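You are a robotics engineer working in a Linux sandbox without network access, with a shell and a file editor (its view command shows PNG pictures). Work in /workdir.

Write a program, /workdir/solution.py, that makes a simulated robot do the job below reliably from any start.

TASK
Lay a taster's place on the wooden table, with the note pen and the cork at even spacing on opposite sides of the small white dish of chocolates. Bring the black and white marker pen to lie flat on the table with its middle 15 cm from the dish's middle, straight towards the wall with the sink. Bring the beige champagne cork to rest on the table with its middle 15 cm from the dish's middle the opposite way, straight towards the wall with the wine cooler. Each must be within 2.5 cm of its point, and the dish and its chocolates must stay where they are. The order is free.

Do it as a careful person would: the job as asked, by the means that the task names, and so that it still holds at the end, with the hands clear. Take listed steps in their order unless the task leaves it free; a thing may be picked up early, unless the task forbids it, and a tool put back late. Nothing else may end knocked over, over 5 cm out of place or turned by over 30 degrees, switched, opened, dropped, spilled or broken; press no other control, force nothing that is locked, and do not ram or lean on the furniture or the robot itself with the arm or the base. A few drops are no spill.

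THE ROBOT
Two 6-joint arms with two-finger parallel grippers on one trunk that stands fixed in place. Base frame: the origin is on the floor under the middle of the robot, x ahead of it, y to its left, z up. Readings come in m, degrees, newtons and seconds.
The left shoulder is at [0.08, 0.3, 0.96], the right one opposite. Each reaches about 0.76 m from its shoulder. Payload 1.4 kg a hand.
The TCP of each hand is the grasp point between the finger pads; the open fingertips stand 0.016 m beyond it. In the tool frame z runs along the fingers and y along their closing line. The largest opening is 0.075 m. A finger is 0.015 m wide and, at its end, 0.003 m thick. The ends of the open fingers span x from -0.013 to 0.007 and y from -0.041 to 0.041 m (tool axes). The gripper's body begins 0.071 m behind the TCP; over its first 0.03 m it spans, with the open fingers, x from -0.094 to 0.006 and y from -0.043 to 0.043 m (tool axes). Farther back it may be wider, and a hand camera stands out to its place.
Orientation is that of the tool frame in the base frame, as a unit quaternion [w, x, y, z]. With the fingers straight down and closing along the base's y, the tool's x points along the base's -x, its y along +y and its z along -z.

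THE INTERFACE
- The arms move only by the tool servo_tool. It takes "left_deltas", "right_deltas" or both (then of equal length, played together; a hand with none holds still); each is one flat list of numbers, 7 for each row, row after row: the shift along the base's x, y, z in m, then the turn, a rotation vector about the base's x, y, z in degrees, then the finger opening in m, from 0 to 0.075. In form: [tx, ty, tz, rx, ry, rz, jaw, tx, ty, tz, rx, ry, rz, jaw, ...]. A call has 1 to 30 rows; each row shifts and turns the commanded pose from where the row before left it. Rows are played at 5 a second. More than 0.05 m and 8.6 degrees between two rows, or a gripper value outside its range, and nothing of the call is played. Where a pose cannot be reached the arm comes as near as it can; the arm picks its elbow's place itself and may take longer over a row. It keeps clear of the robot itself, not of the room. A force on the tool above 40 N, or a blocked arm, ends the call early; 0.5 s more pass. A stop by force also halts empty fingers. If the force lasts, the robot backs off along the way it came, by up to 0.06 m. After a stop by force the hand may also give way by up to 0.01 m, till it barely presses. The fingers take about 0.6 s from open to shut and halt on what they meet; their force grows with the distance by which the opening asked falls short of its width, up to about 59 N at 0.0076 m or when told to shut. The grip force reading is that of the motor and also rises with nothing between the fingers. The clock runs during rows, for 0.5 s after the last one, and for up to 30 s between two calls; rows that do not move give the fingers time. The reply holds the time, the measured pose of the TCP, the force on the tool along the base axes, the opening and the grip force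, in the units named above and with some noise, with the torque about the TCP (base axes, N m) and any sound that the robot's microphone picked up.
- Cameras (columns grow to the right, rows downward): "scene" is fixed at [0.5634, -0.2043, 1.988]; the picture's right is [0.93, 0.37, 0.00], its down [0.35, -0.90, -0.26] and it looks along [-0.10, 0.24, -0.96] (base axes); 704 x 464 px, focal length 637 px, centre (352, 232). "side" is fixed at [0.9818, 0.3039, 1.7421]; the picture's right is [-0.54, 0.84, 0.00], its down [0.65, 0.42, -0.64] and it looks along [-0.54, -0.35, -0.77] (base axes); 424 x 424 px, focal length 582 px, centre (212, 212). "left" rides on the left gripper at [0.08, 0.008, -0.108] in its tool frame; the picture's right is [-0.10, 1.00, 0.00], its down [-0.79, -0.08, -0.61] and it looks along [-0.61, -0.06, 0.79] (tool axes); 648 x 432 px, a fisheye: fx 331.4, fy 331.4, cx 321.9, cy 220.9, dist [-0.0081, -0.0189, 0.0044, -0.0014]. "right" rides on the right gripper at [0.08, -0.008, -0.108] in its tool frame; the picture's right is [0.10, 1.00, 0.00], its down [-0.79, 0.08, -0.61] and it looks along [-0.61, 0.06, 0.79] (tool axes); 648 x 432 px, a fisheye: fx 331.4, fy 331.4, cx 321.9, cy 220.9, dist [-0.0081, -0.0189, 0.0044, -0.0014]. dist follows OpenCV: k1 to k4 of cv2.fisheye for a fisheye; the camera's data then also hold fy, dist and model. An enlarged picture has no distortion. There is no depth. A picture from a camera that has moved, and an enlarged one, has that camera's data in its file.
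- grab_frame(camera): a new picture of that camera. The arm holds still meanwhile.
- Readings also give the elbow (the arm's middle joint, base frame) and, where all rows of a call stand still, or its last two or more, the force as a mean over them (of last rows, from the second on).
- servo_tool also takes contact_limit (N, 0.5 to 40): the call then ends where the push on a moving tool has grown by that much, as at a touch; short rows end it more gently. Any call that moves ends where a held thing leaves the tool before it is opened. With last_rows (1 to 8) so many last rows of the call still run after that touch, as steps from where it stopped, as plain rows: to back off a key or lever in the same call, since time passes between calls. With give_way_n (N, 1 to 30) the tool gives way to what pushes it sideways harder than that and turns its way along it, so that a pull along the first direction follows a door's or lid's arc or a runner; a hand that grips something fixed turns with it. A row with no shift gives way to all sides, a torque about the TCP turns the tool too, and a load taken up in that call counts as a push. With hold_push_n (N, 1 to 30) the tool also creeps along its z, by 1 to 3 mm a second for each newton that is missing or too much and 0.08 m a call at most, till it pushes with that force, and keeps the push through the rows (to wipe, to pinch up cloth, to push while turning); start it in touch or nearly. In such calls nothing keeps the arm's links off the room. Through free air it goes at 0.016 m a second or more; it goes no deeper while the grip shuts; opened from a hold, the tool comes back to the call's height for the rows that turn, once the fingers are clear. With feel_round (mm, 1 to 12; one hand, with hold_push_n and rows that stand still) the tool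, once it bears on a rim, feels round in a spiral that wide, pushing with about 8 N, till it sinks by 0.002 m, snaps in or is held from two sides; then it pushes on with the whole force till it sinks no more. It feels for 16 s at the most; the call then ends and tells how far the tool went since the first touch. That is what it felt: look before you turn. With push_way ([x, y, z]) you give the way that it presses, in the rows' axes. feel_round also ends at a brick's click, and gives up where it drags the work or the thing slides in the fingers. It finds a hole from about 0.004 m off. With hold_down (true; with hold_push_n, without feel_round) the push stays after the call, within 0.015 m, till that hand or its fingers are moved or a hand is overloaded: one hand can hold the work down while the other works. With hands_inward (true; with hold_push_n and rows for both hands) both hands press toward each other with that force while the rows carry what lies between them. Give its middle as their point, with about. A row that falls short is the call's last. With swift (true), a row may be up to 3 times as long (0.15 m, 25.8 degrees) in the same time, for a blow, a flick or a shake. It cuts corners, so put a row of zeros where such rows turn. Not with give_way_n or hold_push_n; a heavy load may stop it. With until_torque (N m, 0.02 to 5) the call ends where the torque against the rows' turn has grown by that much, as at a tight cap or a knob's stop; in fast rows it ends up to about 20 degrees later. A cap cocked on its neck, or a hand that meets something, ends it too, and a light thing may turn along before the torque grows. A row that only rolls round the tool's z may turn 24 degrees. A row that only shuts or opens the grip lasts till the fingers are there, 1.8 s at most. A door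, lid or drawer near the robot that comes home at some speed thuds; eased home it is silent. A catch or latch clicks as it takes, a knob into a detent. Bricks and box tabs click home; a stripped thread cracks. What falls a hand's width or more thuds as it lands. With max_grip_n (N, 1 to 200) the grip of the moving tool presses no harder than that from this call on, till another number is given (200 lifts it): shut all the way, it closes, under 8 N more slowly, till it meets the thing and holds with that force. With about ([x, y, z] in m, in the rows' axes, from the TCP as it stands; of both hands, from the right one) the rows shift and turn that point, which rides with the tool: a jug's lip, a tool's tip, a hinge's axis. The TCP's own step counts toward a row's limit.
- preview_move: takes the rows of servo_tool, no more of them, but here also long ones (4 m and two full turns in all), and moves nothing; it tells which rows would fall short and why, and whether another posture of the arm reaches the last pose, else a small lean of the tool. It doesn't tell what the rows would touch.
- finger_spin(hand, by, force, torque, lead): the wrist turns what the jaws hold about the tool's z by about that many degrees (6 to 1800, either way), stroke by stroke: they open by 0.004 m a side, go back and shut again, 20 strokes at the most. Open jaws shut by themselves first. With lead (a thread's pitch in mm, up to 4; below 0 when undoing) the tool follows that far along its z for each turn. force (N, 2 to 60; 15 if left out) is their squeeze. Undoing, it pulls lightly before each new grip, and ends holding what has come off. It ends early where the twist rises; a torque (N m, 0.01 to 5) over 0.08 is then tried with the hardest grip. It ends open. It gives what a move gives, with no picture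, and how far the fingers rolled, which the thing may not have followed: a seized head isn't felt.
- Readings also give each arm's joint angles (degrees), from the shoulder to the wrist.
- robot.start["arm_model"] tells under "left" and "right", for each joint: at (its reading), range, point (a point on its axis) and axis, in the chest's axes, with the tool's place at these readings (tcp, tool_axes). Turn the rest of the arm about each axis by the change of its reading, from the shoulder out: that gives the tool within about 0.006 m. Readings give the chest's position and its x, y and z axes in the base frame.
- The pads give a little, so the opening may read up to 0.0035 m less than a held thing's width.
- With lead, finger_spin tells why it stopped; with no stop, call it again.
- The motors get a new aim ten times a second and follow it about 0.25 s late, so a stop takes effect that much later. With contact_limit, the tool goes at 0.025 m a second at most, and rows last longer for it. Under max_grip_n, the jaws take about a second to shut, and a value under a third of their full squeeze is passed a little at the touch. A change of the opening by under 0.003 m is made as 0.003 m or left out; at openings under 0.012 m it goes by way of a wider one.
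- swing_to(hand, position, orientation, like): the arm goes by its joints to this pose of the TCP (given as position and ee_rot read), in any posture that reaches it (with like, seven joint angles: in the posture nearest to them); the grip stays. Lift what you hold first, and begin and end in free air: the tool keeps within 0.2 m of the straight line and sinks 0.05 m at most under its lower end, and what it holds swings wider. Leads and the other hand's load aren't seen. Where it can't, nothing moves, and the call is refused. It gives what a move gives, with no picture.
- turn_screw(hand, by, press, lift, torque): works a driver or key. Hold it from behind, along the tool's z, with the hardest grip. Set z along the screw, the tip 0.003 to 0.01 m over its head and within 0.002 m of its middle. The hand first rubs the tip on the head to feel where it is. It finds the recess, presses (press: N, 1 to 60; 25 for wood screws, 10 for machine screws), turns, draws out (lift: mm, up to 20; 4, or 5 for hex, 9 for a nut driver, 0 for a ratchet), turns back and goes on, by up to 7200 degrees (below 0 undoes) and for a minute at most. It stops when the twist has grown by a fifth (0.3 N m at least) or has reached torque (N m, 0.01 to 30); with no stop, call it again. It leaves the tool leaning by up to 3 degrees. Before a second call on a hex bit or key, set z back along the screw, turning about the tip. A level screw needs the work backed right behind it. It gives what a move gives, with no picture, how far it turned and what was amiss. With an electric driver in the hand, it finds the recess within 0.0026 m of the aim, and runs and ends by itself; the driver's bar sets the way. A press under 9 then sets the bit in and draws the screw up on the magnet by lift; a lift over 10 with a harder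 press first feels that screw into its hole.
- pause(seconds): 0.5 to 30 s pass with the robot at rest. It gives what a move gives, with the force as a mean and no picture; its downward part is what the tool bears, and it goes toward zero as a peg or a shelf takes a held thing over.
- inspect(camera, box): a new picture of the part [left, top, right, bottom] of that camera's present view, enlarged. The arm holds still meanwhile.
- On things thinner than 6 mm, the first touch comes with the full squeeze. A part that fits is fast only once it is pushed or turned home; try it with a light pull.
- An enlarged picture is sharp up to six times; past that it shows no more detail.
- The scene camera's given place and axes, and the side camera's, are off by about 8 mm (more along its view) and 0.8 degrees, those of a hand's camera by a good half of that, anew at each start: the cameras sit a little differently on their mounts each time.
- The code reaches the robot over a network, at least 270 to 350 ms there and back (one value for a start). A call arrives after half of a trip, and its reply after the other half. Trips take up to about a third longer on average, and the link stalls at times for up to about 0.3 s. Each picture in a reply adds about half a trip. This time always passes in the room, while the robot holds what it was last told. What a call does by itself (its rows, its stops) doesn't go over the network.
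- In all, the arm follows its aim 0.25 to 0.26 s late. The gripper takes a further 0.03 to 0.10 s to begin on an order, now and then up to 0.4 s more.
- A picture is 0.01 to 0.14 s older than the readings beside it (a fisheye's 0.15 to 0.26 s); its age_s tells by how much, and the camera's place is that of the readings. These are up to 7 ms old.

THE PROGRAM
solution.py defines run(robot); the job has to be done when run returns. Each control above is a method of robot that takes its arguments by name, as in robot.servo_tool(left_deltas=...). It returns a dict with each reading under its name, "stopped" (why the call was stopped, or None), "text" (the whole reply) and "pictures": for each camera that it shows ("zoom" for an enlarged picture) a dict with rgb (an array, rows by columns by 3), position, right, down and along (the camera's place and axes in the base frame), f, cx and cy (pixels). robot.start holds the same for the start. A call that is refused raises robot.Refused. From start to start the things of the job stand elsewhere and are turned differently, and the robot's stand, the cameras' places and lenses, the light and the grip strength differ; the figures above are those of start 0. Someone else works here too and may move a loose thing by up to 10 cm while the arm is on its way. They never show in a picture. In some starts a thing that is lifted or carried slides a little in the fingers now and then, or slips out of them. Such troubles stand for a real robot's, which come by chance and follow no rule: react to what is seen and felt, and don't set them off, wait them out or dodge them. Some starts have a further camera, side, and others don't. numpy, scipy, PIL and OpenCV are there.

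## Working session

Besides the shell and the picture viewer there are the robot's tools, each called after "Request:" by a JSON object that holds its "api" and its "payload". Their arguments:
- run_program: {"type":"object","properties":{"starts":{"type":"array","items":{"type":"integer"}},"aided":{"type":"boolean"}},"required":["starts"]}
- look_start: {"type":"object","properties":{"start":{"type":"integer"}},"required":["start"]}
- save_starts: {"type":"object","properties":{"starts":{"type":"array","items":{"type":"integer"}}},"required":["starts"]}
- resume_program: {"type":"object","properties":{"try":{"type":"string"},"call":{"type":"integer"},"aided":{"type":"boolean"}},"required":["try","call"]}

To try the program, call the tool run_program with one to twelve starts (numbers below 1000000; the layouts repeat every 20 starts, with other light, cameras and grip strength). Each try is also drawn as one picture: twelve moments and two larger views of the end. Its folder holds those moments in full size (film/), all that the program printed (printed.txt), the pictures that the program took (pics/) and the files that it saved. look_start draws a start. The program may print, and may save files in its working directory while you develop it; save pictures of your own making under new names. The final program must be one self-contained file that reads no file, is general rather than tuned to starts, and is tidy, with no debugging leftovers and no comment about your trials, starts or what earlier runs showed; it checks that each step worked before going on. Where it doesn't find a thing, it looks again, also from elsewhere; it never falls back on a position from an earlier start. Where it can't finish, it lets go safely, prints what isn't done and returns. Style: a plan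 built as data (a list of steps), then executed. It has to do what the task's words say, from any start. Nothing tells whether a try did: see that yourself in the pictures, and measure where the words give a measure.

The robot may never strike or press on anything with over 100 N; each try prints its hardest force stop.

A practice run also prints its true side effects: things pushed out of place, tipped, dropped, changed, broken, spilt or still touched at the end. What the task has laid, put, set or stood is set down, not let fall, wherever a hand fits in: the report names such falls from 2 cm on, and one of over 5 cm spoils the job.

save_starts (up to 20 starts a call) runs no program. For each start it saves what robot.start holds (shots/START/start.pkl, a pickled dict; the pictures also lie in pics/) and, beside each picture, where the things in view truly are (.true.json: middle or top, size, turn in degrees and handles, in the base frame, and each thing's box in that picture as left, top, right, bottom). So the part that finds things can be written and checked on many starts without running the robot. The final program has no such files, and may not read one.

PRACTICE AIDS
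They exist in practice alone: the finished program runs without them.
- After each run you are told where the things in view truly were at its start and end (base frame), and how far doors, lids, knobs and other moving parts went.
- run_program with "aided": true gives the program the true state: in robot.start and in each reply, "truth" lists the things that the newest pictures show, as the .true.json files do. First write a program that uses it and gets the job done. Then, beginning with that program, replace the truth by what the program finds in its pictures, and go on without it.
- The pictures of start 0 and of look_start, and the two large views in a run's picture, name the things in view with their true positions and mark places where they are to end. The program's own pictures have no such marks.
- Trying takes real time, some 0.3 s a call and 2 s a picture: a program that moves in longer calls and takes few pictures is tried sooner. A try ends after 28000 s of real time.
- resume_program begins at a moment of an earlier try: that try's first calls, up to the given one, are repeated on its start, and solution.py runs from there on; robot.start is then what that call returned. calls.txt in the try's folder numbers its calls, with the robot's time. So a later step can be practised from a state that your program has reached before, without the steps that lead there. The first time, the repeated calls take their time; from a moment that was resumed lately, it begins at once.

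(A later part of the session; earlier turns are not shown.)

```bash
cd /workdir && ls runs/010_start7; grep -h "look scene" runs/010_start{6,7,8,9}/log.txt | cut -c1-120 | head -70; grep -h mounts runs/010_*/log.txt
```

```text
calls.txt
film
film.png
log.txt
pics
printed.txt
solution.py
   look scene dish near [0.6942, 0.0019] -> xy[0.694, 0.002] yaw-156 up rise0 m2.1 tcp 
   look scene cork near [0.5827, 0.2607] -> xy[0.5824, 0.2601] yaw51 up rise-0 m0.3 tcp 
   look scene cork near [0.7462, 0.4653] -> None tcp 
   look scene cork near [0.7446, 0.5474] -> None tcp 
   look scene pen near [0.518, -0.1442] -> xy[0.518, -0.1443] yaw-70 lying rise0 m1.4 tcp 
   look scene cork near [0.5695, 0.258] -> xy[0.5825, 0.26] yaw53 up rise-0 m0.7 tcp 
   look scene dish near [0.694, 0.002] -> xy[0.6943, 0.002] yaw-157 up rise0 m1.3 tcp 
   look scene dish near [0.6942, 0.0019] -> xy[0.694, 0.0021] yaw-157 up rise0 m2.1 tcp 
   look scene cork near [0.6949, 0.1503] -> xy[0.694, 0.1496] yaw-150 up rise0 m0.2 tcp 
   look scene pen near [0.518, -0.1443] -> xy[0.518, -0.1443] yaw-70 lying rise0 m1.4 tcp 
   look scene pen near [0.5357, -0.1347] -> None tcp 
   look scene dish near [0.694, 0.0021] -> xy[0.6943, 0.002] yaw-156 up rise0 m1.4 tcp 
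   look scene dish near [0.6942, 0.0019] -> xy[0.694, 0.0021] yaw-156 up rise0 m2.1 tcp 
   look scene cork near [0.6941, 0.1496] -> xy[0.694, 0.1496] yaw-152 up rise0 m0.3 tcp 
   look scene pen near [0.6916, -0.1505] -> xy[0.6911, -0.1505] yaw14 lying rise0 m2.3 tcp 
   look scene dish near [0.5719, -0.0432] -> xy[0.5716, -0.0431] yaw-172 up rise0 m2.3 tcp 
   look scene cork near [0.3798, 0.1979] -> xy[0.3794, 0.1972] yaw51 up rise0 m0.9 tcp 
   look scene cork near [0.6172, 0.4214] -> None tcp 
   look scene cork near [0.6198, 0.3399] -> None tcp 
   look scene cork near [0.6204, 0.5034] -> None tcp 
   look scene cork near [0.2667, -0.2417] -> None tcp 
   look scene pen near [0.4154, -0.1924] -> xy[0.4155, -0.1922] yaw-70 lying rise0 m2.8 tcp 
   look scene cork near [0.3875, 0.2018] -> xy[0.3795, 0.1973] yaw50 up rise0 m1.3 tcp 
   look scene dish near [0.5716, -0.0431] -> xy[0.5717, -0.0433] yaw-174 up rise0 m1.3 tcp 
   look scene dish near [0.5718, -0.0433] -> xy[0.5716, -0.0432] yaw-172 up rise0 m2.3 tcp 
   look scene cork near [0.5799, 0.1083] -> xy[0.5791, 0.1075] yaw-154 up rise0 m0.5 tcp 
   look scene pen near [0.4155, -0.1924] -> xy[0.4155, -0.1922] yaw-70 lying rise0 m2.8 tcp 
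   look scene pen near [0.4218, -0.1753] -> None tcp 
   look scene dish near [0.5716, -0.0432] -> None tcp 
   look scene dish near [0.5718, -0.0433] -> xy[0.5715, -0.0432] yaw-175 up rise0 m2.3 tcp 
   look scene cork near [0.5799, 0.1082] -> xy[0.5791, 0.1075] yaw-156 up rise-0 m0.7 tcp 
   look scene pen near [0.5707, -0.1836] -> xy[0.571, -0.1836] yaw13 lying rise0 m1.9 tcp 
   look scene dish near [0.6888, -0.0003] -> xy[0.6885, -0.0003] yaw169 up rise0 m3.5 tcp 
   look scene cork near [0.5317, 0.2171] -> xy[0.53, 0.2167] yaw-167 up rise0 m0.4 tcp 
   look scene cork near [0.6476, 0.3914] -> None tcp 
   look scene cork near [0.6534, 0.5632] -> None tcp 
   look scene cork near [0.6508, 0.4803] -> None tcp 
   look scene pen near [0.4348, -0.1169] -> xy[0.435, -0.1172] yaw-70 lying rise0 m3.1 tcp 
   look scene cork near [0.5138, 0.2101] -> None tcp 
   look scene dish near [0.6885, -0.0003] -> xy[0.6886, -0.0003] yaw168 up rise0 m1.9 tcp 
   look scene dish near [0.6888, -0.0002] -> xy[0.6885, -0.0003] yaw169 up rise0 m3.6 tcp 
   look scene cork near [0.6952, 0.1437] -> xy[0.6953, 0.1435] yaw-174 up rise-0 m0.9 tcp 
   look scene pen near [0.4348, -0.117] -> xy[0.435, -0.1172] yaw-70 lying rise0 m3.1 tcp 
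   look scene pen near [0.4361, -0.114] -> xy[0.435, -0.117] yaw-70 lying rise0 m3.1 tcp 
   look scene dish near [0.6885, -0.0003] -> xy[0.6886, -0.0002] yaw169 up rise0 m1.9 tcp 
   look scene dish near [0.6888, -0.0002] -> xy[0.6885, -0.0003] yaw169 up rise0 m3.6 tcp 
   look scene cork near [0.6953, 0.1438] -> xy[0.6953, 0.1435] yaw-174 up rise-0 m0.9 tcp 
   look scene pen near [0.6887, -0.1512] -> xy[0.6887, -0.1513] yaw-155 lying rise0 m3.0 tcp 
   look scene dish near [0.6364, 0.11] -> xy[0.6362, 0.11] yaw-175 up rise0 m0.7 tcp 
   look scene cork near [0.3827, 0.2201] -> xy[0.3834, 0.2202] yaw53 up rise-0 m0.3 tcp 
   look scene cork near [0.6718, 0.4497] -> None tcp 
   look scene cork near [0.6591, 0.5173] -> None tcp 
   look scene pen near [0.5361, -0.1566] -> xy[0.5363, -0.1569] yaw-70 lying rise-0 m0.8 tcp 
   look scene cork near [0.3718, 0.2246] -> None tcp 
   look scene dish near [0.6362, 0.11] -> xy[0.6363, 0.1101] yaw-172 up rise-0 m0.9 tcp 
   look scene dish near [0.6364, 0.1101] -> xy[0.6362, 0.1099] yaw-175 up rise-0 m0.8 tcp 
   look scene cork near [0.6326, 0.2544] -> xy[0.6325, 0.2544] yaw-146 up rise-0 m0.4 tcp 
   look scene pen near [0.5361, -0.1564] -> xy[0.5363, -0.1569] yaw-70 lying rise-0 m0.8 tcp 
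   look scene pen near [0.5389, -0.1561] -> None tcp 
   look scene dish near [0.6362, 0.1099] -> xy[0.6364, 0.11] yaw-178 up rise0 m0.9 tcp 
   look scene dish near [0.6364, 0.1102] -> xy[0.6362, 0.1099] yaw-175 up rise0 m0.9 tcp 
   look scene cork near [0.6326, 0.2544] -> xy[0.6325, 0.2544] yaw-145 up rise0 m0.4 tcp 
   look scene pen near [0.6349, -0.0397] -> xy[0.6346, -0.0397] yaw25 lying rise0 m0.4 tcp 
mounts {'left': [0.0002, -0.0027, 0.01], 'right': [0.0003, -0.0024, 0.0058]}
mounts {'left': [-0.0064, 0.0018, 0.0059], 'right': [0.0003, 0.0013, 0.0005]}
mounts {'left': [-0.0032, 0.0011, -0.0054], 'right': [0.0016, 0.0013, 0.0]}
mounts {'left': [0.007, -0.0008, 0.0008], 'right': [-0.0032, -0.0002, 0.0045]}
mounts {'left': [-0.0042, -0.0022, -0.0036], 'right': [-0.003, -0.0017, -0.0067]}
mounts {'left': [-0.0024, 0.0008, 0.0018], 'right': [-0.0027, 0.0003, -0.006]}
```

View /workdir/runs/010_start8/film.png

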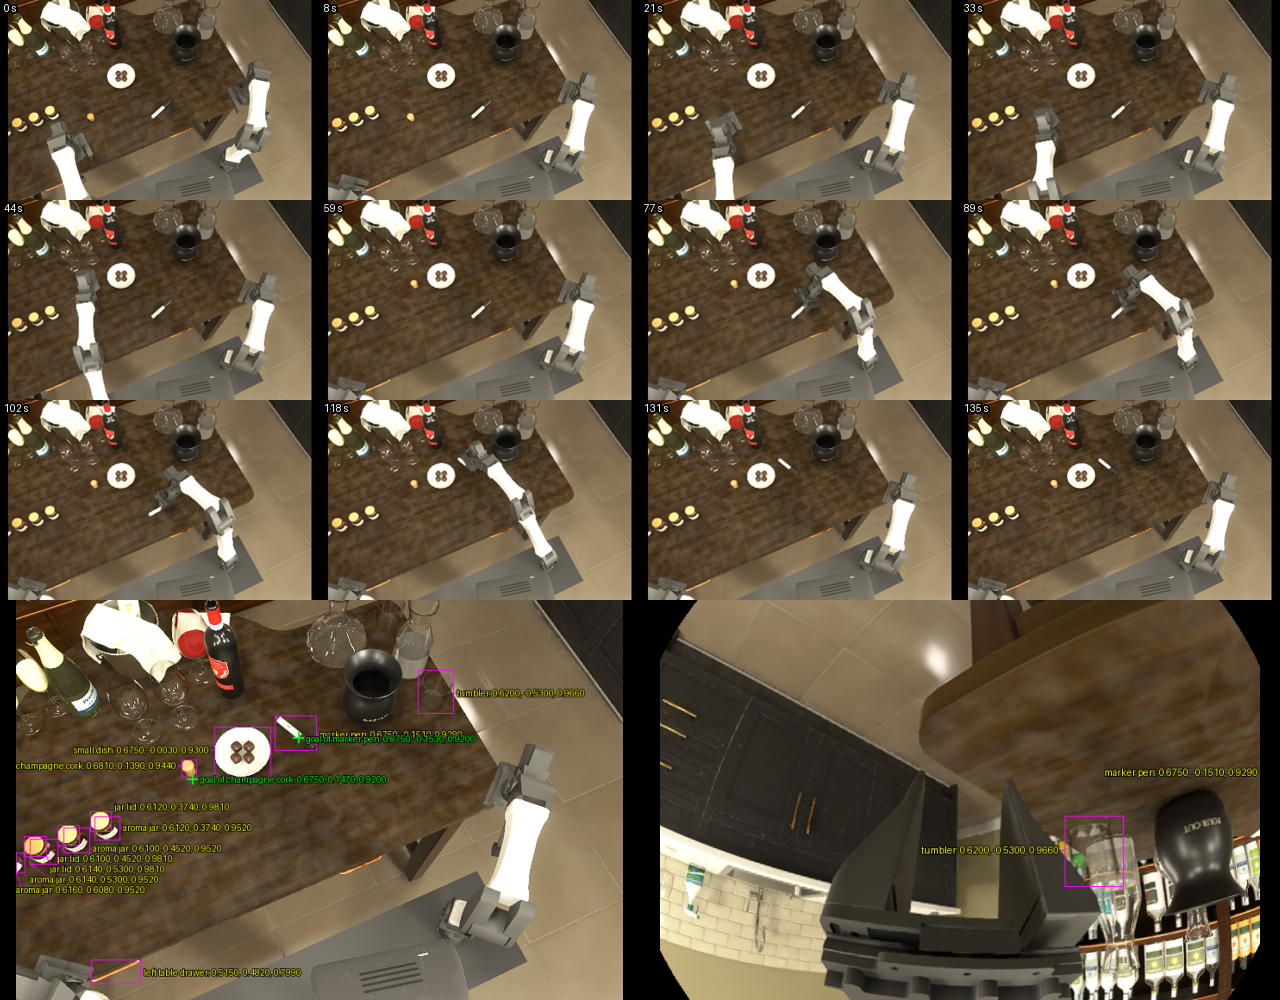

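Request:
{"api": "run_program", "payload": {"starts": [10,11,12,13,14,15,16,17,18,19]}}

```text
start 10: the program ran to its end; ended at 126 s after 78 calls; force stops 0; side effects: none; picture: runs/011_start10/film.png
truly, at the start (base frame, m): marker pen middle [0.43, -0.425, 0.929], turned -70.0 degrees; tasting table top [0.643, -0.3, 0.92], turned -90.0 degrees; champagne cork middle [0.479, -0.083, 0.944], turned 79.0 degrees; small dish middle [0.59, -0.254, 0.93], turned -90.0 degrees; jar lid middle [0.572, 0.317, 0.981], turned -92.0 degrees; jar lid middle [0.57, 0.239, 0.981], turned -94.0 degrees; aroma jar middle [0.572, 0.317, 0.952], turned -92.0 degrees; jar lid middle [0.57, 0.395, 0.981], turned -101.0 degrees; aroma jar middle [0.57, 0.239, 0.952], turned -94.0 degrees; aroma jar middle [0.57, 0.395, 0.952], turned -101.0 degrees; jar lid middle [0.566, 0.161, 0.981], turned -87.0 degrees; aroma jar middle [0.566, 0.161, 0.952], turned -87.0 degrees; jar lid middle [0.568, 0.083, 0.981], turned -96.0 degrees; aroma jar middle [0.568, 0.083, 0.952], turned -96.0 degrees; right table drawer middle [0.514, -0.628, 0.799], slid to 0.0 (shut 0.0, open 0.34); dark chocolate middle [0.569, -0.263, 0.933], turned -157.0 degrees
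truly, at the end (base frame, m): marker pen middle [0.593, -0.412, 0.929], turned -8.0 degrees; tasting table top [0.643, -0.3, 0.92], turned -90.0 degrees; champagne cork middle [0.593, -0.11, 0.944], turned 70.0 degrees; small dish middle [0.59, -0.254, 0.93], turned -90.0 degrees; jar lid middle [0.57, 0.395, 0.981], turned -101.0 degrees; aroma jar middle [0.57, 0.395, 0.952], turned -101.0 degrees; right table drawer middle [0.514, -0.628, 0.799], slid to 0.0 (shut 0.0, open 0.34); jar lid middle [0.572, 0.317, 0.981], turned -92.0 degrees; aroma jar middle [0.572, 0.317, 0.952], turned -92.0 degrees; dark chocolate middle [0.569, -0.263, 0.933], turned -157.0 degrees; dark chocolate middle [0.599, -0.275, 0.933], turned -66.0 degrees; jar lid middle [0.57, 0.239, 0.981], turned -94.0 degrees; aroma jar middle [0.57, 0.239, 0.952], turned -94.0 degrees; dark chocolate middle [0.581, -0.233, 0.933], turned 109.0 degrees; dark chocolate middle [0.611, -0.245, 0.933], turned 23.0 degrees
truly, parts that move: right table drawer slides from 0 (shut) to 340 (open) mm: 0 at the start, 0 to 0 on the way, 0 at the end; left table drawer slides from 0 (shut) to 340 (open) mm: 0 at the start, 0 to 0 on the way, 0 at the end
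Done: the cork is 0.7 cm from its point.
Done: the pen is 0.8 cm from its point.

start 11: the program ran to its end; ended at 130 s after 82 calls; force stops 0; side effects: none; picture: runs/011_start11/film.png
truly, at the start (base frame, m): marker pen middle [0.536, -0.389, 0.929], turned -70.0 degrees; tasting table top [0.693, -0.3, 0.92], turned -90.0 degrees; champagne cork middle [0.389, -0.216, 0.944], turned 4.0 degrees; small dish middle [0.659, -0.314, 0.93], turned -90.0 degrees; jar lid middle [0.666, 0.281, 0.981], turned -92.0 degrees; jar lid middle [0.664, 0.359, 0.981], turned -101.0 degrees; aroma jar middle [0.666, 0.281, 0.952], turned -92.0 degrees; aroma jar middle [0.664, 0.359, 0.952], turned -101.0 degrees; jar lid middle [0.664, 0.203, 0.981], turned -94.0 degrees; aroma jar middle [0.664, 0.203, 0.952], turned -94.0 degrees; jar lid middle [0.66, 0.125, 0.981], turned -87.0 degrees; aroma jar middle [0.66, 0.125, 0.952], turned -87.0 degrees; dark chocolate middle [0.638, -0.323, 0.933], turned -157.0 degrees; right table drawer middle [0.564, -0.628, 0.799], slid to 0.0 (shut 0.0, open 0.34); left table drawer middle [0.565, 0.032, 0.799], slid to 0.0 (shut 0.0, open 0.34); jar lid middle [0.662, 0.047, 0.981], turned -96.0 degrees
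truly, at the end (base frame, m): marker pen middle [0.657, -0.464, 0.929], turned -16.0 degrees; tasting table top [0.693, -0.3, 0.92], turned -90.0 degrees; champagne cork middle [0.666, -0.165, 0.944], turned 0.0 degrees; small dish middle [0.659, -0.314, 0.93], turned -90.0 degrees; right table drawer middle [0.564, -0.628, 0.799], slid to 0.0 (shut 0.0, open 0.34); dark chocolate middle [0.638, -0.323, 0.933], turned -157.0 degrees; jar lid middle [0.664, 0.359, 0.981], turned -101.0 degrees
truly, parts that move: right table drawer slides from 0 (shut) to 340 (open) mm: 0 at the start, 0 to 0 on the way, 0 at the end; left table drawer slides from 0 (shut) to 340 (open) mm: 0 at the start, 0 to 0 on the way, 0 at the end
Done: the cork is 0.8 cm from its point.
Done: the pen is 0.1 cm from its point.

start 12: the program ran to its end; ended at 125 s after 75 calls; force stops 0; side effects: none; picture: runs/011_start12/film.png
truly, at the start (base frame, m): marker pen middle [0.604, -0.181, 0.929], turned -70.0 degrees; tasting table top [0.843, 0.25, 0.92], turned -90.0 degrees; champagne cork middle [0.547, 0.153, 0.944], turned 52.0 degrees; small dish middle [0.688, 0.005, 0.93], turned -90.0 degrees; dark chocolate middle [0.679, 0.026, 0.933], turned 109.0 degrees; right table drawer middle [0.714, -0.078, 0.799], slid to 0.0 (shut 0.0, open 0.34); dark chocolate middle [0.667, -0.004, 0.933], turned -157.0 degrees; dark chocolate middle [0.697, -0.016, 0.933], turned -66.0 degrees; dark chocolate middle [0.709, 0.014, 0.933], turned 23.0 degrees; left table drawer middle [0.715, 0.582, 0.799], slid to 0.0 (shut 0.0, open 0.34); aroma jar middle [0.812, 0.458, 0.952], turned -96.0 degrees; tumbler middle [0.82, -0.43, 0.966], turned -90.0 degrees
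truly, at the end (base frame, m): marker pen middle [0.688, -0.154, 0.93], turned 12.0 degrees; tasting table top [0.843, 0.25, 0.92], turned -90.0 degrees; champagne cork middle [0.686, 0.15, 0.944], turned 54.0 degrees; small dish middle [0.688, 0.005, 0.93], turned -90.0 degrees
truly, parts that move: right table drawer slides from 0 (shut) to 340 (open) mm: 0 at the start, 0 to 0 on the way, 0 at the end; left table drawer slides from 0 (shut) to 340 (open) mm: 0 at the start, 0 to 0 on the way, 0 at the end
Done: the cork is 0.3 cm from its point.
Done: the pen is 0.9 cm from its point.

start 13: the program ran to its end; ended at 128 s after 78 calls; force stops 0; side effects: none; picture: runs/011_start13/film.png
truly, at the start (base frame, m): marker pen middle [0.411, -0.079, 0.929], turned -70.0 degrees; tasting table top [0.693, 0.2, 0.92], turned -90.0 degrees; champagne cork middle [0.355, 0.237, 0.944], turned 73.0 degrees; small dish middle [0.615, 0.111, 0.93], turned -90.0 degrees; dark chocolate middle [0.606, 0.132, 0.933], turned 109.0 degrees; dark chocolate middle [0.594, 0.102, 0.933], turned -157.0 degrees; jar lid middle [0.662, 0.439, 0.981], turned -96.0 degrees; dark chocolate middle [0.636, 0.12, 0.933], turned 23.0 degrees; aroma jar middle [0.662, 0.439, 0.952], turned -96.0 degrees; dark chocolate middle [0.624, 0.09, 0.933], turned -66.0 degrees; jar lid middle [0.66, 0.517, 0.981], turned -87.0 degrees; left table drawer middle [0.565, 0.532, 0.799], slid to 0.0 (shut 0.0, open 0.34); aroma jar middle [0.66, 0.517, 0.952], turned -87.0 degrees; tumbler middle [0.67, -0.48, 0.966], turned -90.0 degrees
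truly, at the end (base frame, m): marker pen middle [0.612, -0.036, 0.929], turned -153.0 degrees; tasting table top [0.693, 0.2, 0.92], turned -90.0 degrees; champagne cork middle [0.622, 0.262, 0.944], turned 63.0 degrees; small dish middle [0.615, 0.111, 0.93], turned -90.0 degrees; left table drawer middle [0.565, 0.532, 0.799], slid to 0.0 (shut 0.0, open 0.34); jar lid middle [0.66, 0.517, 0.981], turned -87.0 degrees; jar lid middle [0.662, 0.439, 0.981], turned -96.0 degrees; aroma jar middle [0.66, 0.517, 0.952], turned -87.0 degrees; tumbler middle [0.67, -0.48, 0.966], turned -90.0 degrees; aroma jar middle [0.662, 0.439, 0.952], turned -96.0 degrees; jar lid middle [0.664, 0.595, 0.981], turned -94.0 degrees; aroma jar middle [0.664, 0.595, 0.952], turned -94.0 degrees
truly, parts that move: left table drawer slides from 0 (shut) to 340 (open) mm: 0 at the start, 0 to 0 on the way, 0 at the end; right table drawer slides from 0 (shut) to 340 (open) mm: 0 at the start, 0 to 0 on the way, 0 at the end
Done: the cork is 0.9 cm from its point.
Done: the pen is 0.2 cm from its point.

start 14: the program ran to its end; ended at 137 s after 80 calls; force stops 0; side effects: none; picture: runs/011_start14/film.png
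truly, at the start (base frame, m): marker pen middle [0.479, -0.153, 0.929], turned -70.0 degrees; tasting table top [0.793, -0.1, 0.92], turned -90.0 degrees; champagne cork middle [0.489, 0.156, 0.944], turned 82.0 degrees; small dish middle [0.672, 0.054, 0.93], turned -90.0 degrees; left table drawer middle [0.665, 0.232, 0.799], slid to 0.0 (shut 0.0, open 0.34); right table drawer middle [0.664, -0.428, 0.799], slid to 0.0 (shut 0.0, open 0.34); aroma jar middle [0.695, 0.283, 0.952], turned -96.0 degrees; aroma jar middle [0.693, 0.361, 0.952], turned -87.0 degrees; jar lid middle [0.695, 0.283, 0.981], turned -96.0 degrees; jar lid middle [0.693, 0.361, 0.981], turned -87.0 degrees; aroma jar middle [0.697, 0.439, 0.952], turned -94.0 degrees; dark chocolate middle [0.663, 0.075, 0.933], turned 109.0 degrees; jar lid middle [0.697, 0.439, 0.981], turned -94.0 degrees; dark chocolate middle [0.651, 0.045, 0.933], turned -157.0 degrees
truly, at the end (base frame, m): marker pen middle [0.669, -0.103, 0.93], turned 19.0 degrees; tasting table top [0.793, -0.1, 0.92], turned -90.0 degrees; champagne cork middle [0.681, 0.201, 0.944], turned 118.0 degrees; small dish middle [0.672, 0.054, 0.93], turned -90.0 degrees
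truly, parts that move: left table drawer slides from 0 (shut) to 340 (open) mm: 0 at the start, 0 to 0 on the way, 0 at the end; right table drawer slides from 0 (shut) to 340 (open) mm: 0 at the start, 0 to 0 on the way, 0 at the end
Done: the cork is 1.0 cm from its point.
Done: the pen is 0.7 cm from its point.

start 15: the program ran to its end; ended at 127 s after 79 calls; force stops 0; side effects: none; picture: runs/011_start15/film.png
truly, at the start (base frame, m): marker pen middle [0.429, -0.06, 0.929], turned -70.0 degrees; tasting table top [0.643, 0.15, 0.92], turned -90.0 degrees; champagne cork middle [0.417, 0.222, 0.944], turned -37.0 degrees; small dish middle [0.607, 0.1, 0.93], turned -90.0 degrees; dark chocolate middle [0.598, 0.121, 0.933], turned 109.0 degrees; left table drawer middle [0.515, 0.482, 0.799], slid to 0.0 (shut 0.0, open 0.34); dark chocolate middle [0.586, 0.091, 0.933], turned -157.0 degrees; dark chocolate middle [0.628, 0.109, 0.933], turned 23.0 degrees; dark chocolate middle [0.616, 0.079, 0.933], turned -66.0 degrees; tumbler middle [0.62, -0.53, 0.966], turned -90.0 degrees; jar lid middle [0.665, 0.533, 0.981], turned -96.0 degrees; aroma jar middle [0.665, 0.533, 0.952], turned -96.0 degrees; spittoon middle [0.67, -0.36, 1.003], turned -100.0 degrees
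truly, at the end (base frame, m): marker pen middle [0.6, -0.049, 0.929], turned -32.0 degrees; tasting table top [0.643, 0.15, 0.92], turned -90.0 degrees; champagne cork middle [0.609, 0.247, 0.944], turned -27.0 degrees; small dish middle [0.607, 0.1, 0.93], turned -90.0 degrees; tumbler middle [0.62, -0.53, 0.966], turned -90.0 degrees; jar lid middle [0.665, 0.533, 0.981], turned -96.0 degrees; aroma jar middle [0.665, 0.533, 0.952], turned -96.0 degrees; jar lid middle [0.663, 0.611, 0.981], turned -87.0 degrees; spittoon middle [0.67, -0.36, 1.003], turned -100.0 degrees; aroma jar middle [0.663, 0.611, 0.952], turned -87.0 degrees
truly, parts that move: left table drawer slides from 0 (shut) to 340 (open) mm: 0 at the start, 0 to 0 on the way, 0 at the end; right table drawer slides from 0 (shut) to 340 (open) mm: 0 at the start, 0 to 0 on the way, 0 at the end
Done: the cork is 0.4 cm from its point.
Done: the pen is 0.7 cm from its point.

start 16: the program ran to its end; ended at 136 s after 82 calls; force stops 0; side effects: none; picture: runs/011_start16/film.png
truly, at the start (base frame, m): marker pen middle [0.451, -0.511, 0.929], turned -70.0 degrees; tasting table top [0.643, -0.3, 0.92], turned -90.0 degrees; champagne cork middle [0.404, -0.199, 0.944], turned -163.0 degrees; small dish middle [0.541, -0.289, 0.93], turned -90.0 degrees; jar lid middle [0.614, 0.346, 0.981], turned -101.0 degrees; jar lid middle [0.616, 0.268, 0.981], turned -92.0 degrees; aroma jar middle [0.614, 0.346, 0.952], turned -101.0 degrees; aroma jar middle [0.616, 0.268, 0.952], turned -92.0 degrees; jar lid middle [0.614, 0.19, 0.981], turned -94.0 degrees; aroma jar middle [0.614, 0.19, 0.952], turned -94.0 degrees; dark chocolate middle [0.52, -0.298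, 0.933], turned -157.0 degrees; jar lid middle [0.61, 0.112, 0.981], turned -87.0 degrees; dark chocolate middle [0.55, -0.31, 0.933], turned -66.0 degrees; aroma jar middle [0.61, 0.112, 0.952], turned -87.0 degrees; dark chocolate middle [0.532, -0.268, 0.933], turned 109.0 degrees; dark chocolate middle [0.562, -0.28, 0.933], turned 23.0 degrees
truly, at the end (base frame, m): marker pen middle [0.546, -0.439, 0.929], turned -25.0 degrees; tasting table top [0.643, -0.3, 0.92], turned -90.0 degrees; champagne cork middle [0.546, -0.139, 0.944], turned -159.0 degrees; small dish middle [0.541, -0.289, 0.93], turned -90.0 degrees; dark chocolate middle [0.52, -0.298, 0.933], turned -157.0 degrees; dark chocolate middle [0.55, -0.31, 0.933], turned -66.0 degrees; dark chocolate middle [0.532, -0.268, 0.933], turned 109.0 degrees; right table drawer middle [0.514, -0.628, 0.799], slid to 0.0 (shut 0.0, open 0.34); dark chocolate middle [0.562, -0.28, 0.933], turned 23.0 degrees; jar lid middle [0.614, 0.346, 0.981], turned -101.0 degrees; aroma jar middle [0.614, 0.346, 0.952], turned -101.0 degrees; jar lid middle [0.616, 0.268, 0.981], turned -92.0 degrees; aroma jar middle [0.616, 0.268, 0.952], turned -92.0 degrees
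truly, parts that move: right table drawer slides from 0 (shut) to 340 (open) mm: 0 at the start, 0 to 0 on the way, 0 at the end; left table drawer slides from 0 (shut) to 340 (open) mm: 0 at the start, 0 to 0 on the way, 0 at the end
Done: the cork is 0.7 cm from its point.
Done: the pen is 0.5 cm from its point.

start 17: the program ran to its end; ended at 124 s after 76 calls; force stops 0; side effects: none; picture: runs/011_start17/film.png
truly, at the start (base frame, m): marker pen middle [0.461, -0.46, 0.929], turned -70.0 degrees; tasting table top [0.693, -0.3, 0.92], turned -90.0 degrees; champagne cork middle [0.455, -0.122, 0.944], turned 136.0 degrees; small dish middle [0.561, -0.273, 0.93], turned -90.0 degrees; jar lid middle [0.595, 0.317, 0.981], turned -92.0 degrees; jar lid middle [0.593, 0.239, 0.981], turned -94.0 degrees; aroma jar middle [0.595, 0.317, 0.952], turned -92.0 degrees; aroma jar middle [0.593, 0.239, 0.952], turned -94.0 degrees; jar lid middle [0.593, 0.395, 0.981], turned -101.0 degrees; aroma jar middle [0.593, 0.395, 0.952], turned -101.0 degrees; jar lid middle [0.589, 0.161, 0.981], turned -87.0 degrees; aroma jar middle [0.589, 0.161, 0.952], turned -87.0 degrees; jar lid middle [0.591, 0.083, 0.981], turned -96.0 degrees; aroma jar middle [0.591, 0.083, 0.952], turned -96.0 degrees; dark chocolate middle [0.54, -0.282, 0.933], turned -157.0 degrees; dark chocolate middle [0.57, -0.294, 0.933], turned -66.0 degrees
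truly, at the end (base frame, m): marker pen middle [0.555, -0.424, 0.929], turned -23.0 degrees; tasting table top [0.693, -0.3, 0.92], turned -90.0 degrees; champagne cork middle [0.564, -0.121, 0.944], turned 131.0 degrees; small dish middle [0.561, -0.273, 0.93], turned -90.0 degrees; dark chocolate middle [0.54, -0.282, 0.933], turned -157.0 degrees; jar lid middle [0.595, 0.317, 0.981], turned -92.0 degrees; aroma jar middle [0.595, 0.317, 0.952], turned -92.0 degrees; dark chocolate middle [0.57, -0.294, 0.933], turned -66.0 degrees; dark chocolate middle [0.552, -0.252, 0.933], turned 109.0 degrees; right table drawer middle [0.564, -0.628, 0.799], slid to 0.0 (shut 0.0, open 0.34); dark chocolate middle [0.582, -0.264, 0.933], turned 23.0 degrees; jar lid middle [0.593, 0.239, 0.981], turned -94.0 degrees; aroma jar middle [0.593, 0.239, 0.952], turned -94.0 degrees
truly, parts that move: right table drawer slides from 0 (shut) to 340 (open) mm: 0 at the start, 0 to 0 on the way, 0 at the end; left table drawer slides from 0 (shut) to 340 (open) mm: 0 at the start, 0 to 0 on the way, 0 at the end
Done: the cork is 0.3 cm from its point.
Done: the pen is 0.4 cm from its point.

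start 18: the program ran to its end; ended at 121 s after 79 calls; force stops 0; side effects: none; picture: runs/011_start18/film.png
truly, at the start (base frame, m): marker pen middle [0.52, -0.479, 0.929], turned -70.0 degrees; tasting table top [0.643, -0.35, 0.92], turned -90.0 degrees; champagne cork middle [0.475, -0.234, 0.944], turned -150.0 degrees; small dish middle [0.587, -0.29, 0.93], turned -90.0 degrees; dark chocolate middle [0.566, -0.299, 0.933], turned -157.0 degrees; jar lid middle [0.699, 0.345, 0.981], turned -101.0 degrees; jar lid middle [0.701, 0.267, 0.981], turned -92.0 degrees; dark chocolate middle [0.596, -0.311, 0.933], turned -66.0 degrees; dark chocolate middle [0.578, -0.269, 0.933], turned 109.0 degrees; aroma jar middle [0.699, 0.345, 0.952], turned -101.0 degrees; aroma jar middle [0.701, 0.267, 0.952], turned -92.0 degrees; jar lid middle [0.699, 0.189, 0.981], turned -94.0 degrees; aroma jar middle [0.699, 0.189, 0.952], turned -94.0 degrees; right table drawer middle [0.514, -0.678, 0.799], slid to 0.0 (shut 0.0, open 0.34); dark chocolate middle [0.608, -0.281, 0.933], turned 23.0 degrees; jar lid middle [0.695, 0.111, 0.981], turned -87.0 degrees
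truly, at the end (base frame, m): marker pen middle [0.59, -0.441, 0.929], turned -25.0 degrees; tasting table top [0.643, -0.35, 0.92], turned -90.0 degrees; champagne cork middle [0.586, -0.144, 0.944], turned -140.0 degrees; small dish middle [0.587, -0.29, 0.93], turned -90.0 degrees; dark chocolate middle [0.566, -0.299, 0.933], turned -157.0 degrees; dark chocolate middle [0.596, -0.311, 0.933], turned -66.0 degrees; right table drawer middle [0.514, -0.678, 0.799], slid to 0.0 (shut 0.0, open 0.34); dark chocolate middle [0.578, -0.269, 0.933], turned 109.0 degrees; dark chocolate middle [0.608, -0.281, 0.933], turned 23.0 degrees
truly, parts that move: right table drawer slides from 0 (shut) to 340 (open) mm: 0 at the start, 0 to 0 on the way, 0 at the end; left table drawer slides from 0 (shut) to 340 (open) mm: 0 at the start, 0 to 0 on the way, 0 at the end
Done: the cork is 0.2 cm from its point.
Done: the pen is 0.4 cm from its point.

start 19: the program ran to its end; ended at 127 s after 75 calls; force stops 0; side effects: none; picture: runs/011_start19/film.png
truly, at the start (base frame, m): marker pen middle [0.485, -0.398, 0.929], turned -70.0 degrees; tasting table top [0.693, -0.3, 0.92], turned -90.0 degrees; champagne cork middle [0.451, -0.112, 0.944], turned -131.0 degrees; small dish middle [0.671, -0.232, 0.93], turned -90.0 degrees; right table drawer middle [0.564, -0.628, 0.799], slid to 0.0 (shut 0.0, open 0.34); left table drawer middle [0.565, 0.032, 0.799], slid to 0.0 (shut 0.0, open 0.34)
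truly, at the end (base frame, m): marker pen middle [0.674, -0.379, 0.929], turned -7.0 degrees; tasting table top [0.693, -0.3, 0.92], turned -90.0 degrees; champagne cork middle [0.675, -0.082, 0.944], turned -137.0 degrees; small dish middle [0.671, -0.232, 0.93], turned -90.0 degrees; right table drawer middle [0.564, -0.628, 0.799], slid to 0.0 (shut 0.0, open 0.34)
truly, parts that move: right table drawer slides from 0 (shut) to 340 (open) mm: 0 at the start, 0 to 0 on the way, 0 at the end; left table drawer slides from 0 (shut) to 340 (open) mm: 0 at the start, 0 to 0 on the way, 0 at the end
Done: the cork is 0.4 cm from its point.
Done: the pen is 0.6 cm from its point.
```

```bash
cd /workdir && for d in runs/010_* runs/011_*; do echo "$d: $(grep '   hand' $d/log.txt | sed -E 's/.*hand (\w)\w* xy.*rise(-?[0-9]+) m([0-9.]+) bias \[(.*), (.*)\]/\1 \2 m\3 (\4 \5)/' | tr '\n' ';')"; done; grep -h '!!' runs/01[01]_*/log.txt | grep -v Done; grep -h "out of reach" runs/01[01]_*/log.txt | cut -c1-330
```

```text
runs/010_start3: c 2 m1.2 (0.0 0.0);c 4 m1.2 (-0.0013 -0.0053);p 1 m3.7 (0.0036 -0.0047);p 2 m4.0 (-0.0001 -0.0011);
runs/010_start5: c 4 m0.7 (0.0 0.0);c 2 m1.0 (-0.0094 0.0195);p -1 m4.3 (-0.0023 0.0183);p 1 m8.2 (-0.0012 0.0131);
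runs/010_start6: c 8 m1.3 (0.0 0.0);c 6 m0.9 (-0.0129 -0.002);p 4 m1.2 (-0.0108 -0.0043);p 5 m2.6 (0.0069 0.0054);
runs/010_start7: c 2 m0.8 (0.0 0.0);c -0 m0.3 (0.008 0.0045);p 5 m1.3 (0.0139 -0.0007);p 9 m1.4 (0.0202 0.0163);p 10 m1.5 (0.0184 0.0096);
runs/010_start8: c -3 m1.3 (0.0 0.0);c -3 m1.5 (-0.0163 -0.0066);p -1 m3.9 (-0.0126 -0.0046);p -1 m6.1 (-0.0115 -0.0016);p -0 m3.6 (-0.0107 0.0111);
runs/010_start9: c 12 m3.0 (0.0 0.0);c 13 m2.6 (-0.0116 0.0044);p 1 m0.9 (-0.0132 0.0034);p 2 m0.5 (-0.0106 0.0042);
runs/011_start10: c 5 m1.8 (0.0 0.0);c 5 m1.8 (-0.008 -0.0152);p 4 m1.6 (-0.0062 -0.0112);p 2 m2.0 (0.0058 -0.0033);
runs/011_start11: c 2 m1.1 (0.0 0.0);c 1 m1.0 (-0.0164 0.0066);p -3 m2.5 (-0.0154 0.0101);p 2 m0.9 (-0.0121 0.0114);
runs/011_start12: c 16 m2.6 (0.0 0.0);c 15 m2.3 (-0.0021 -0.0103);p -1 m1.7 (-0.0034 -0.0108);p -4 m3.5 (0.01 -0.0088);
runs/011_start13: c 1 m1.0 (0.0 0.0);c -0 m0.3 (-0.0176 -0.0028);p -1 m2.2 (-0.0133 -0.0036);p 2 m4.8 (-0.0148 -0.0024);
runs/011_start14: c -6 m2.0 (0.0 0.0);c -9 m1.5 (-0.002 -0.0226);p 3 m1.0 (-0.0023 -0.0229);p 3 m2.1 (0.005 -0.0192);
runs/011_start15: c -4 m1.1 (0.0 0.0);c -6 m1.0 (-0.026 -0.0163);p -4 m2.4 (-0.0236 -0.0173);p -4 m3.4 (-0.0154 -0.0099);
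runs/011_start16: c 2 m0.9 (0.0 0.0);c 1 m0.9 (-0.0177 -0.0173);p 2 m0.7 (-0.0183 -0.0182);p 4 m1.2 (-0.0143 -0.0115);
runs/011_start17: c -6 m1.6 (0.0 0.0);c -6 m1.5 (0.0001 0.001);p -0 m0.8 (0.0049 0.0072);p -1 m0.7 (-0.0029 0.0174);
runs/011_start18: c 5 m2.2 (0.0 0.0);c 6 m1.9 (-0.0043 -0.0125);p 3 m1.7 (0.0018 -0.0158);p 5 m1.5 (0.0054 -0.0126);p 4 m1.7 (0.0012 -0.0161);
runs/011_start19: c 2 m1.3 (0.0 0.0);c 2 m1.4 (0.0192 0.0106);p 1 m1.3 (0.0215 0.0107);p -0 m1.2 (0.0248 0.0201);
```

```bash
cd /workdir && cut -c1-150 runs/011_start14/log.txt
```

```text
mounts {'left': [0.0034, 0.0034, -0.0031], 'right': [0.0016, 0.0053, 0.0082]}
    t4.7 l n17 at [0.2489, 0.4879, 1.0373] [45.3, 27.4, 0.4] lag [-2.0, -3.0, -2.7] Fz -2.3 w 0.075 g 0.1  
    t8.9 r n17 at [0.2515, -0.4894, 1.0395] [-44.6, 28.1, -0.1] lag [0.6, 1.5, -0.5] Fz -1.3 w 0.075 g 0.0  
   look scene dish near [0.6697, 0.0793] -> xy[0.6696, 0.0793] yaw83 up rise0 m2.3 tcp 
   look scene cork near [0.4863, 0.185] -> xy[0.4871, 0.1839] yaw100 up rise0 m0.5 tcp 
   look scene cork near [0.7026, 0.4236] -> None tcp 
   look scene cork near [0.7036, 0.4918] -> None tcp 
   look scene cork near [0.7063, 0.5734] -> None tcp 
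   look scene cork near [0.7002, 0.3275] -> None tcp 
   look scene pen near [0.4771, -0.1267] -> xy[0.4771, -0.1268] yaw-70 lying rise0 m1.8 tcp 
  step choose_grip cork
   plan cork ('left', Grip(tilt=50, twist=-120, lean=0, offset=0, opening=0.075, cost=0.25), [0.6696, 0.2293, 0.957, 3.3878, 50.0, 0.0], 2, np.float64
  step hover cork
    t22.6 l n18 at [0.4222, 0.2066, 1.0203] [-19.8, 49.7, -0.1] lag [0.9, -1.4, -0.7] Fz 2.2 w 0.075 g 0.1  
  step register cork
   hand cork xy[0.485, 0.1615] yaw100 up rise-6 m2.0 bias [0.0, 0.0]
   look scene cork near [0.485, 0.1615] -> xy[0.487, 0.1841] yaw97 up rise0 m1.2 tcp 
   plan cork ('left', Grip(tilt=50, twist=-120, lean=0, offset=0, opening=0.075, cost=0.25), [0.6675, 0.2068, 0.9512, 1.276, 50.0, 0.0], 2, np.float64
  step hover cork
    t25.8 l n1 at [0.4198, 0.1866, 1.0197] [-20.3, 50.3, 0.1] lag [0.5, 1.0, 4.5] Fz 2.4 w 0.075 g 0.0  
  step home_in cork
    t27.0 l n2 at [0.4488, 0.175, 0.9869] [-20.2, 48.9, 0.1] lag [-6.1, 2.5, -4.3] Fz -1.6 w 0.075 g 0.0  
    t28.0 l n1 at [0.4566, 0.1725, 0.9929] [-19.9, 50.2, 0.1] lag [-3.6, 2.1, -1.9] Fz -0.2 w 0.075 g 0.1  
   hand cork xy[0.4847, 0.1612] yaw100 up rise-9 m1.5 bias [-0.002, -0.0226]
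  step grasp cork
    t30.9 l n5 at [0.4855, 0.1629, 0.9521] [-20.0, 50.5, 0.0] lag [0.8, 1.7, 3.7] Fz 1.2 w 0.075 g 0.1  
    t31.9 l n1 at [0.4848, 0.1616, 0.9479] [-20.2, 49.9, -0.0] lag [0.8, 1.8, 2.7] Fz -0.2 w 0.075 g 0.0  
    t35.9 l n7 at [0.4849, 0.1617, 0.9467] [-20.2, 49.8, -0.0] lag [0.9, 1.9, 1.5] Fz 0.5 w 0.0285 g 25.6  
  step lift cork
    t37.4 l n3 at [0.4839, 0.1629, 0.9725] [-20.2, 49.2, -0.0] lag [-0.8, 1.7, -5.9] Fz -3.0 w 0.0285 g 26.3  
    t38.5 l n1 at [0.4838, 0.1623, 0.9763] [-20.1, 49.5, -0.0] lag [-1.6, 2.5, -7.1] Fz -1.0 w 0.0285 g 26.7  
  step carry cork
   look scene dish near [0.6696, 0.0793] -> xy[0.6697, 0.0793] yaw85 up rise0 m1.6 tcp 
   plan cork ('left', Grip(tilt=50, twist=-120, lean=0, offset=0, opening=0.075, cost=0.25), [0.6674, 0.2064, 0.9484, 1.2397, 50.0, 0.0], 2, np.float6
    t42.5 l n12 at [0.6645, 0.2055, 0.9715] [0.7, 50.3, 0.1] lag [-2.9, -0.9, 3.1] Fz -2.0 w 0.0283 g 25.9  
    t43.6 l n1 at [0.6677, 0.2059, 0.97] [1.1, 50.1, -0.0] lag [-2.2, -1.3, 4.3] Fz -1.3 w 0.0283 g 25.6  
  step set_down cork
    t45.0 l n3 at [0.6687, 0.2065, 0.9672] [1.2, 50.3, -0.2] lag [-1.2, -0.7, 7.5] Fz 2.35 w 0.0283 g 26.1  
    t46.5 l n3 at [0.6685, 0.2065, 0.9608] [1.2, 50.2, -0.2] lag [-1.4, -0.7, 7.1] Fz 2.2 w 0.0283 g 26.1  
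    t48.0 l n3 at [0.6685, 0.2065, 0.9597] [1.2, 50.2, -0.2] lag [-1.4, -0.7, 9.0] Fz 1.85 w 0.0283 g 26.8  
    t49.4 l n3 at [0.6686, 0.2065, 0.9547] [1.2, 50.1, -0.1] lag [-1.3, -0.7, 7.0] Fz 1.83 w 0.0283 g 25.5  
    t50.9 l n3 at [0.669, 0.2067, 0.9526] [1.2, 50.2, -0.2] lag [-0.9, -0.5, 7.9] Fz 1.88 w 0.0283 g 25.9  
    t52.4 l n3 at [0.6696, 0.2064, 0.9503] [1.2, 50.4, -0.1] lag [-0.3, -0.8, 8.6] Fz 2.64 w 0.0283 g 25.1  
    t53.8 l n3 at [0.671, 0.2064, 0.95] [1.3, 50.9, -0.2] lag [1.1, -0.8, 11.3] Fz 3.11 w 0.0283 g 25.4  
    t55.3 l n3 at [0.6724, 0.2064, 0.9499] [1.2, 51.3, -0.3] lag [2.5, -0.8, 14.2] Fz 3.71 w 0.0283 g 25.5  
    t56.8 l n3 at [0.6738, 0.2062, 0.9496] [1.3, 51.9, -0.4] lag [3.9, -1.0, 16.9] Fz 5.17 w 0.0283 g 25.6  
    t57.8 l n1 at [0.6736, 0.2061, 0.9499] [1.3, 51.8, -0.4] lag [3.7, -1.1, 8.9] Fz -1.2 w 0.0283 g 25.6  
  step let_go cork
    t60.3 l n7 at [0.6693, 0.2068, 0.9466] [1.4, 50.4, -0.2] lag [-0.6, -0.4, 5.6] Fz -1.21 w 0.0524 g 0.0  
    t62.4 l n6 at [0.6378, 0.2072, 0.9926] [1.2, 50.3, -0.2] lag [3.5, 1.3, -4.0] Fz 2.0 w 0.0524 g 0.1  
    t66.9 l n18 at [0.2545, 0.4961, 1.0418] [45.8, 28.3, 0.1] lag [3.6, 5.2, 1.8] Fz 2.0 w 0.0524 g 0.1  
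   look scene dish near [0.6697, 0.0793] -> xy[0.6696, 0.0793] yaw83 up rise0 m2.4 tcp 
   look scene cork near [0.6791, 0.2297] -> xy[0.6797, 0.2282] yaw75 up rise0 m1.0 tcp 
   look scene pen near [0.4771, -0.1267] -> xy[0.4771, -0.1268] yaw-70 lying rise0 m1.8 tcp 
  step choose_grip pen
   plan pen ('right', Grip(tilt=45, twist=15, lean=7, offset=0.015, opening=0.058, cost=3.089938271604938), [0.6531, -0.0984, 0.9363, 18.777, 45.0, 0.
  step hover pen
    t80.7 r n34 at [0.4389, -0.0962, 1.0015] [-55.4, 44.4, 7.2] lag [-1.3, -1.1, 1.8] Fz -4.0 w 0.058 g 0.0  
  step register pen
   hand pen xy[0.4825, -0.146] yaw-72 lying rise3 m1.0 bias [-0.0023, -0.0229]
   look scene pen near [0.4848, -0.1231] -> xy[0.4775, -0.1268] yaw-70 lying rise0 m2.3 tcp 
   plan pen ('right', Grip(tilt=45, twist=15, lean=14, offset=0.03, opening=0.058, cost=5.984753086419753), [0.6462, -0.0996, 0.939, 18.8764, 45.0, 0.
  step hover pen
    t83.7 r n2 at [0.443, -0.0774, 1.0032] [-57.0, 44.6, 13.0] lag [-0.4, -0.1, -2.4] Fz 2.0 w 0.058 g 0.1  
  step home_in pen
    t85.2 r n3 at [0.4704, -0.1189, 0.9671] [-56.9, 45.4, 13.3] lag [-0.1, 0.4, -3.5] Fz 2.5 w 0.058 g 0.2  
    t86.3 r n1 at [0.4704, -0.1195, 0.9697] [-57.2, 45.0, 14.0] lag [-0.1, 0.2, -3.8] Fz -0.3 w 0.058 g 0.0  
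   hand pen xy[0.4874, -0.1528] yaw-73 lying rise3 m2.1 bias [0.005, -0.0192]
  step grasp pen
    t88.2 r n1 at [0.4737, -0.1258, 0.9693] [-57.8, 45.0, 13.7] lag [-1.9, 0.2, -1.6] Fz -2.6 w 0.058 g 0.1  
    t89.6 r n3 at [0.4769, -0.1245, 0.9695] [-57.9, 45.0, 14.6] lag [1.3, 1.5, 4.6] Fz 2.1 w 0.058 g 0.1  
    t91.1 r n3 at [0.4759, -0.1254, 0.9628] [-57.9, 45.0, 14.3] lag [0.3, 0.6, 3.9] Fz 1.69 w 0.058 g 0.0  
    t92.5 r n3 at [0.4758, -0.1248, 0.9589] [-57.8, 44.9, 14.4] lag [0.2, 1.2, 6.0] Fz 1.78 w 0.058 g 0.1  
    t94.0 r n3 at [0.4751, -0.1254, 0.9546] [-57.7, 45.0, 14.2] lag [-0.5, 0.6, 4.7] Fz 1.95 w 0.058 g 0.0  
    t95.4 r n3 at [0.4765, -0.1251, 0.9533] [-57.8, 45.0, 14.5] lag [0.9, 0.9, 6.4] Fz 1.76 w 0.058 g 0.1  
    t96.9 r n3 at [0.4758, -0.1252, 0.9506] [-57.8, 45.0, 14.5] lag [0.2, 0.8, 6.7] Fz 1.86 w 0.058 g 0.3  
    t98.3 r n3 at [0.4757, -0.1253, 0.9465] [-57.8, 45.0, 14.5] lag [0.1, 0.7, 5.6] Fz 2.41 w 0.058 g 0.0  
    t99.8 r n3 at [0.4764, -0.1248, 0.9462] [-57.8, 45.1, 14.8] lag [0.8, 1.2, 8.3] Fz 3.98 w 0.058 g 0.0  
    t101.2 r n3 at [0.4763, -0.1248, 0.9461] [-57.7, 45.3, 14.8] lag [0.7, 1.2, 11.2] Fz 5.7 w 0.058 g 0.1  
    t102.3 r n1 at [0.4763, -0.1249, 0.9464] [-57.7, 45.5, 14.8] lag [0.7, 1.1, 5.9] Fz 1.7 w 0.058 g 0.0  
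    t104.5 r n7 at [0.4767, -0.1254, 0.9429] [-57.5, 45.5, 14.7] lag [1.1, 0.6, 7.3] Fz 2.06 w 0.0161 g 16.5  
  step lift pen
    t106.2 r n4 at [0.4746, -0.1269, 0.973] [-57.6, 45.4, 13.5] lag [-1.0, -0.9, -2.9] Fz -1.7 w 0.0161 g 26.2  
    t107.3 r n1 at [0.4768, -0.1251, 0.978] [-57.5, 45.0, 14.3] lag [0.4, 0.1, -0.3] Fz -1.7 w 0.0161 g 25.8  
  step carry pen
   look scene dish near [0.6696, 0.0793] -> xy[0.6697, 0.0793] yaw85 up rise0 m1.6 tcp 
   plan pen ('right', Grip(tilt=45, twist=15, lean=14, offset=0.03, opening=0.058, cost=5.984753086419753), [0.651, -0.1061, 0.9393, 18.1666, 45.0, 0.
    t112.4 r n18 at [0.6503, -0.1051, 0.9583] [18.1, 45.1, 0.1] lag [-0.7, 1.0, -1.0] Fz -4.9 w 0.0159 g 26.1  
  step set_down pen
    t114.4 r n3 at [0.6529, -0.1041, 0.9533] [18.0, 45.6, 0.0] lag [1.9, 2.0, -0.0] Fz 0.78 w 0.0158 g 31.9  
    t115.9 r n3 at [0.654, -0.1038, 0.9528] [18.0, 45.9, 0.1] lag [3.0, 2.3, 2.5] Fz 3.5 w 0.0158 g 32.3  
    t117.3 r n3 at [0.6544, -0.1036, 0.9524] [17.9, 46.3, 0.1] lag [3.4, 2.5, 5.1] Fz 3.58 w 0.0158 g 31.6  
    t118.8 r n3 at [0.6552, -0.1032, 0.9511] [17.9, 46.5, 0.1] lag [4.2, 2.9, 6.8] Fz 3.99 w 0.0158 g 31.8  
    t120.2 r n3 at [0.6552, -0.1032, 0.9507] [17.9, 46.8, 0.0] lag [4.2, 2.9, 9.4] Fz 4.75 w 0.0158 g 31.7  
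    t121.7 r n3 at [0.6552, -0.1034, 0.9506] [18.0, 47.2, 0.1] lag [4.2, 2.7, 12.3] Fz 5.07 w 0.0158 g 31.1  
    t122.7 r n1 at [0.6499, -0.1053, 0.9544] [18.0, 45.5, 0.1] lag [-1.1, 0.8, 3.8] Fz -1.6 w 0.0158 g 31.1  
  step let_go pen
    t125.2 r n7 at [0.6513, -0.1057, 0.957] [18.3, 45.7, 0.1] lag [0.3, 0.4, 6.4] Fz -2.55 w 0.0398 g 0.1  
    t127.3 r n6 at [0.6178, -0.1157, 1.0008] [18.4, 45.1, 0.1] lag [-0.3, 1.0, -6.2] Fz 4.5 w 0.0398 g 0.0  
    t132.4 r n21 at [0.2522, -0.4936, 1.0414] [-44.8, 28.3, -0.3] lag [1.3, -2.7, 1.4] Fz 0.1 w 0.0398 g 0.0  
   look scene dish near [0.6698, 0.0794] -> xy[0.6696, 0.0794] yaw81 up rise0 m2.3 tcp 
   look scene cork near [0.6791, 0.2297] -> xy[0.6797, 0.2282] yaw75 up rise-0 m1.1 tcp 
   look scene pen near [0.6664, -0.0772] -> xy[0.6664, -0.0774] yaw19 lying rise0 m1.9 tcp 
!! Done: the cork is 1.0 cm from its point.
!! Done: the pen is 0.7 cm from its point.
```

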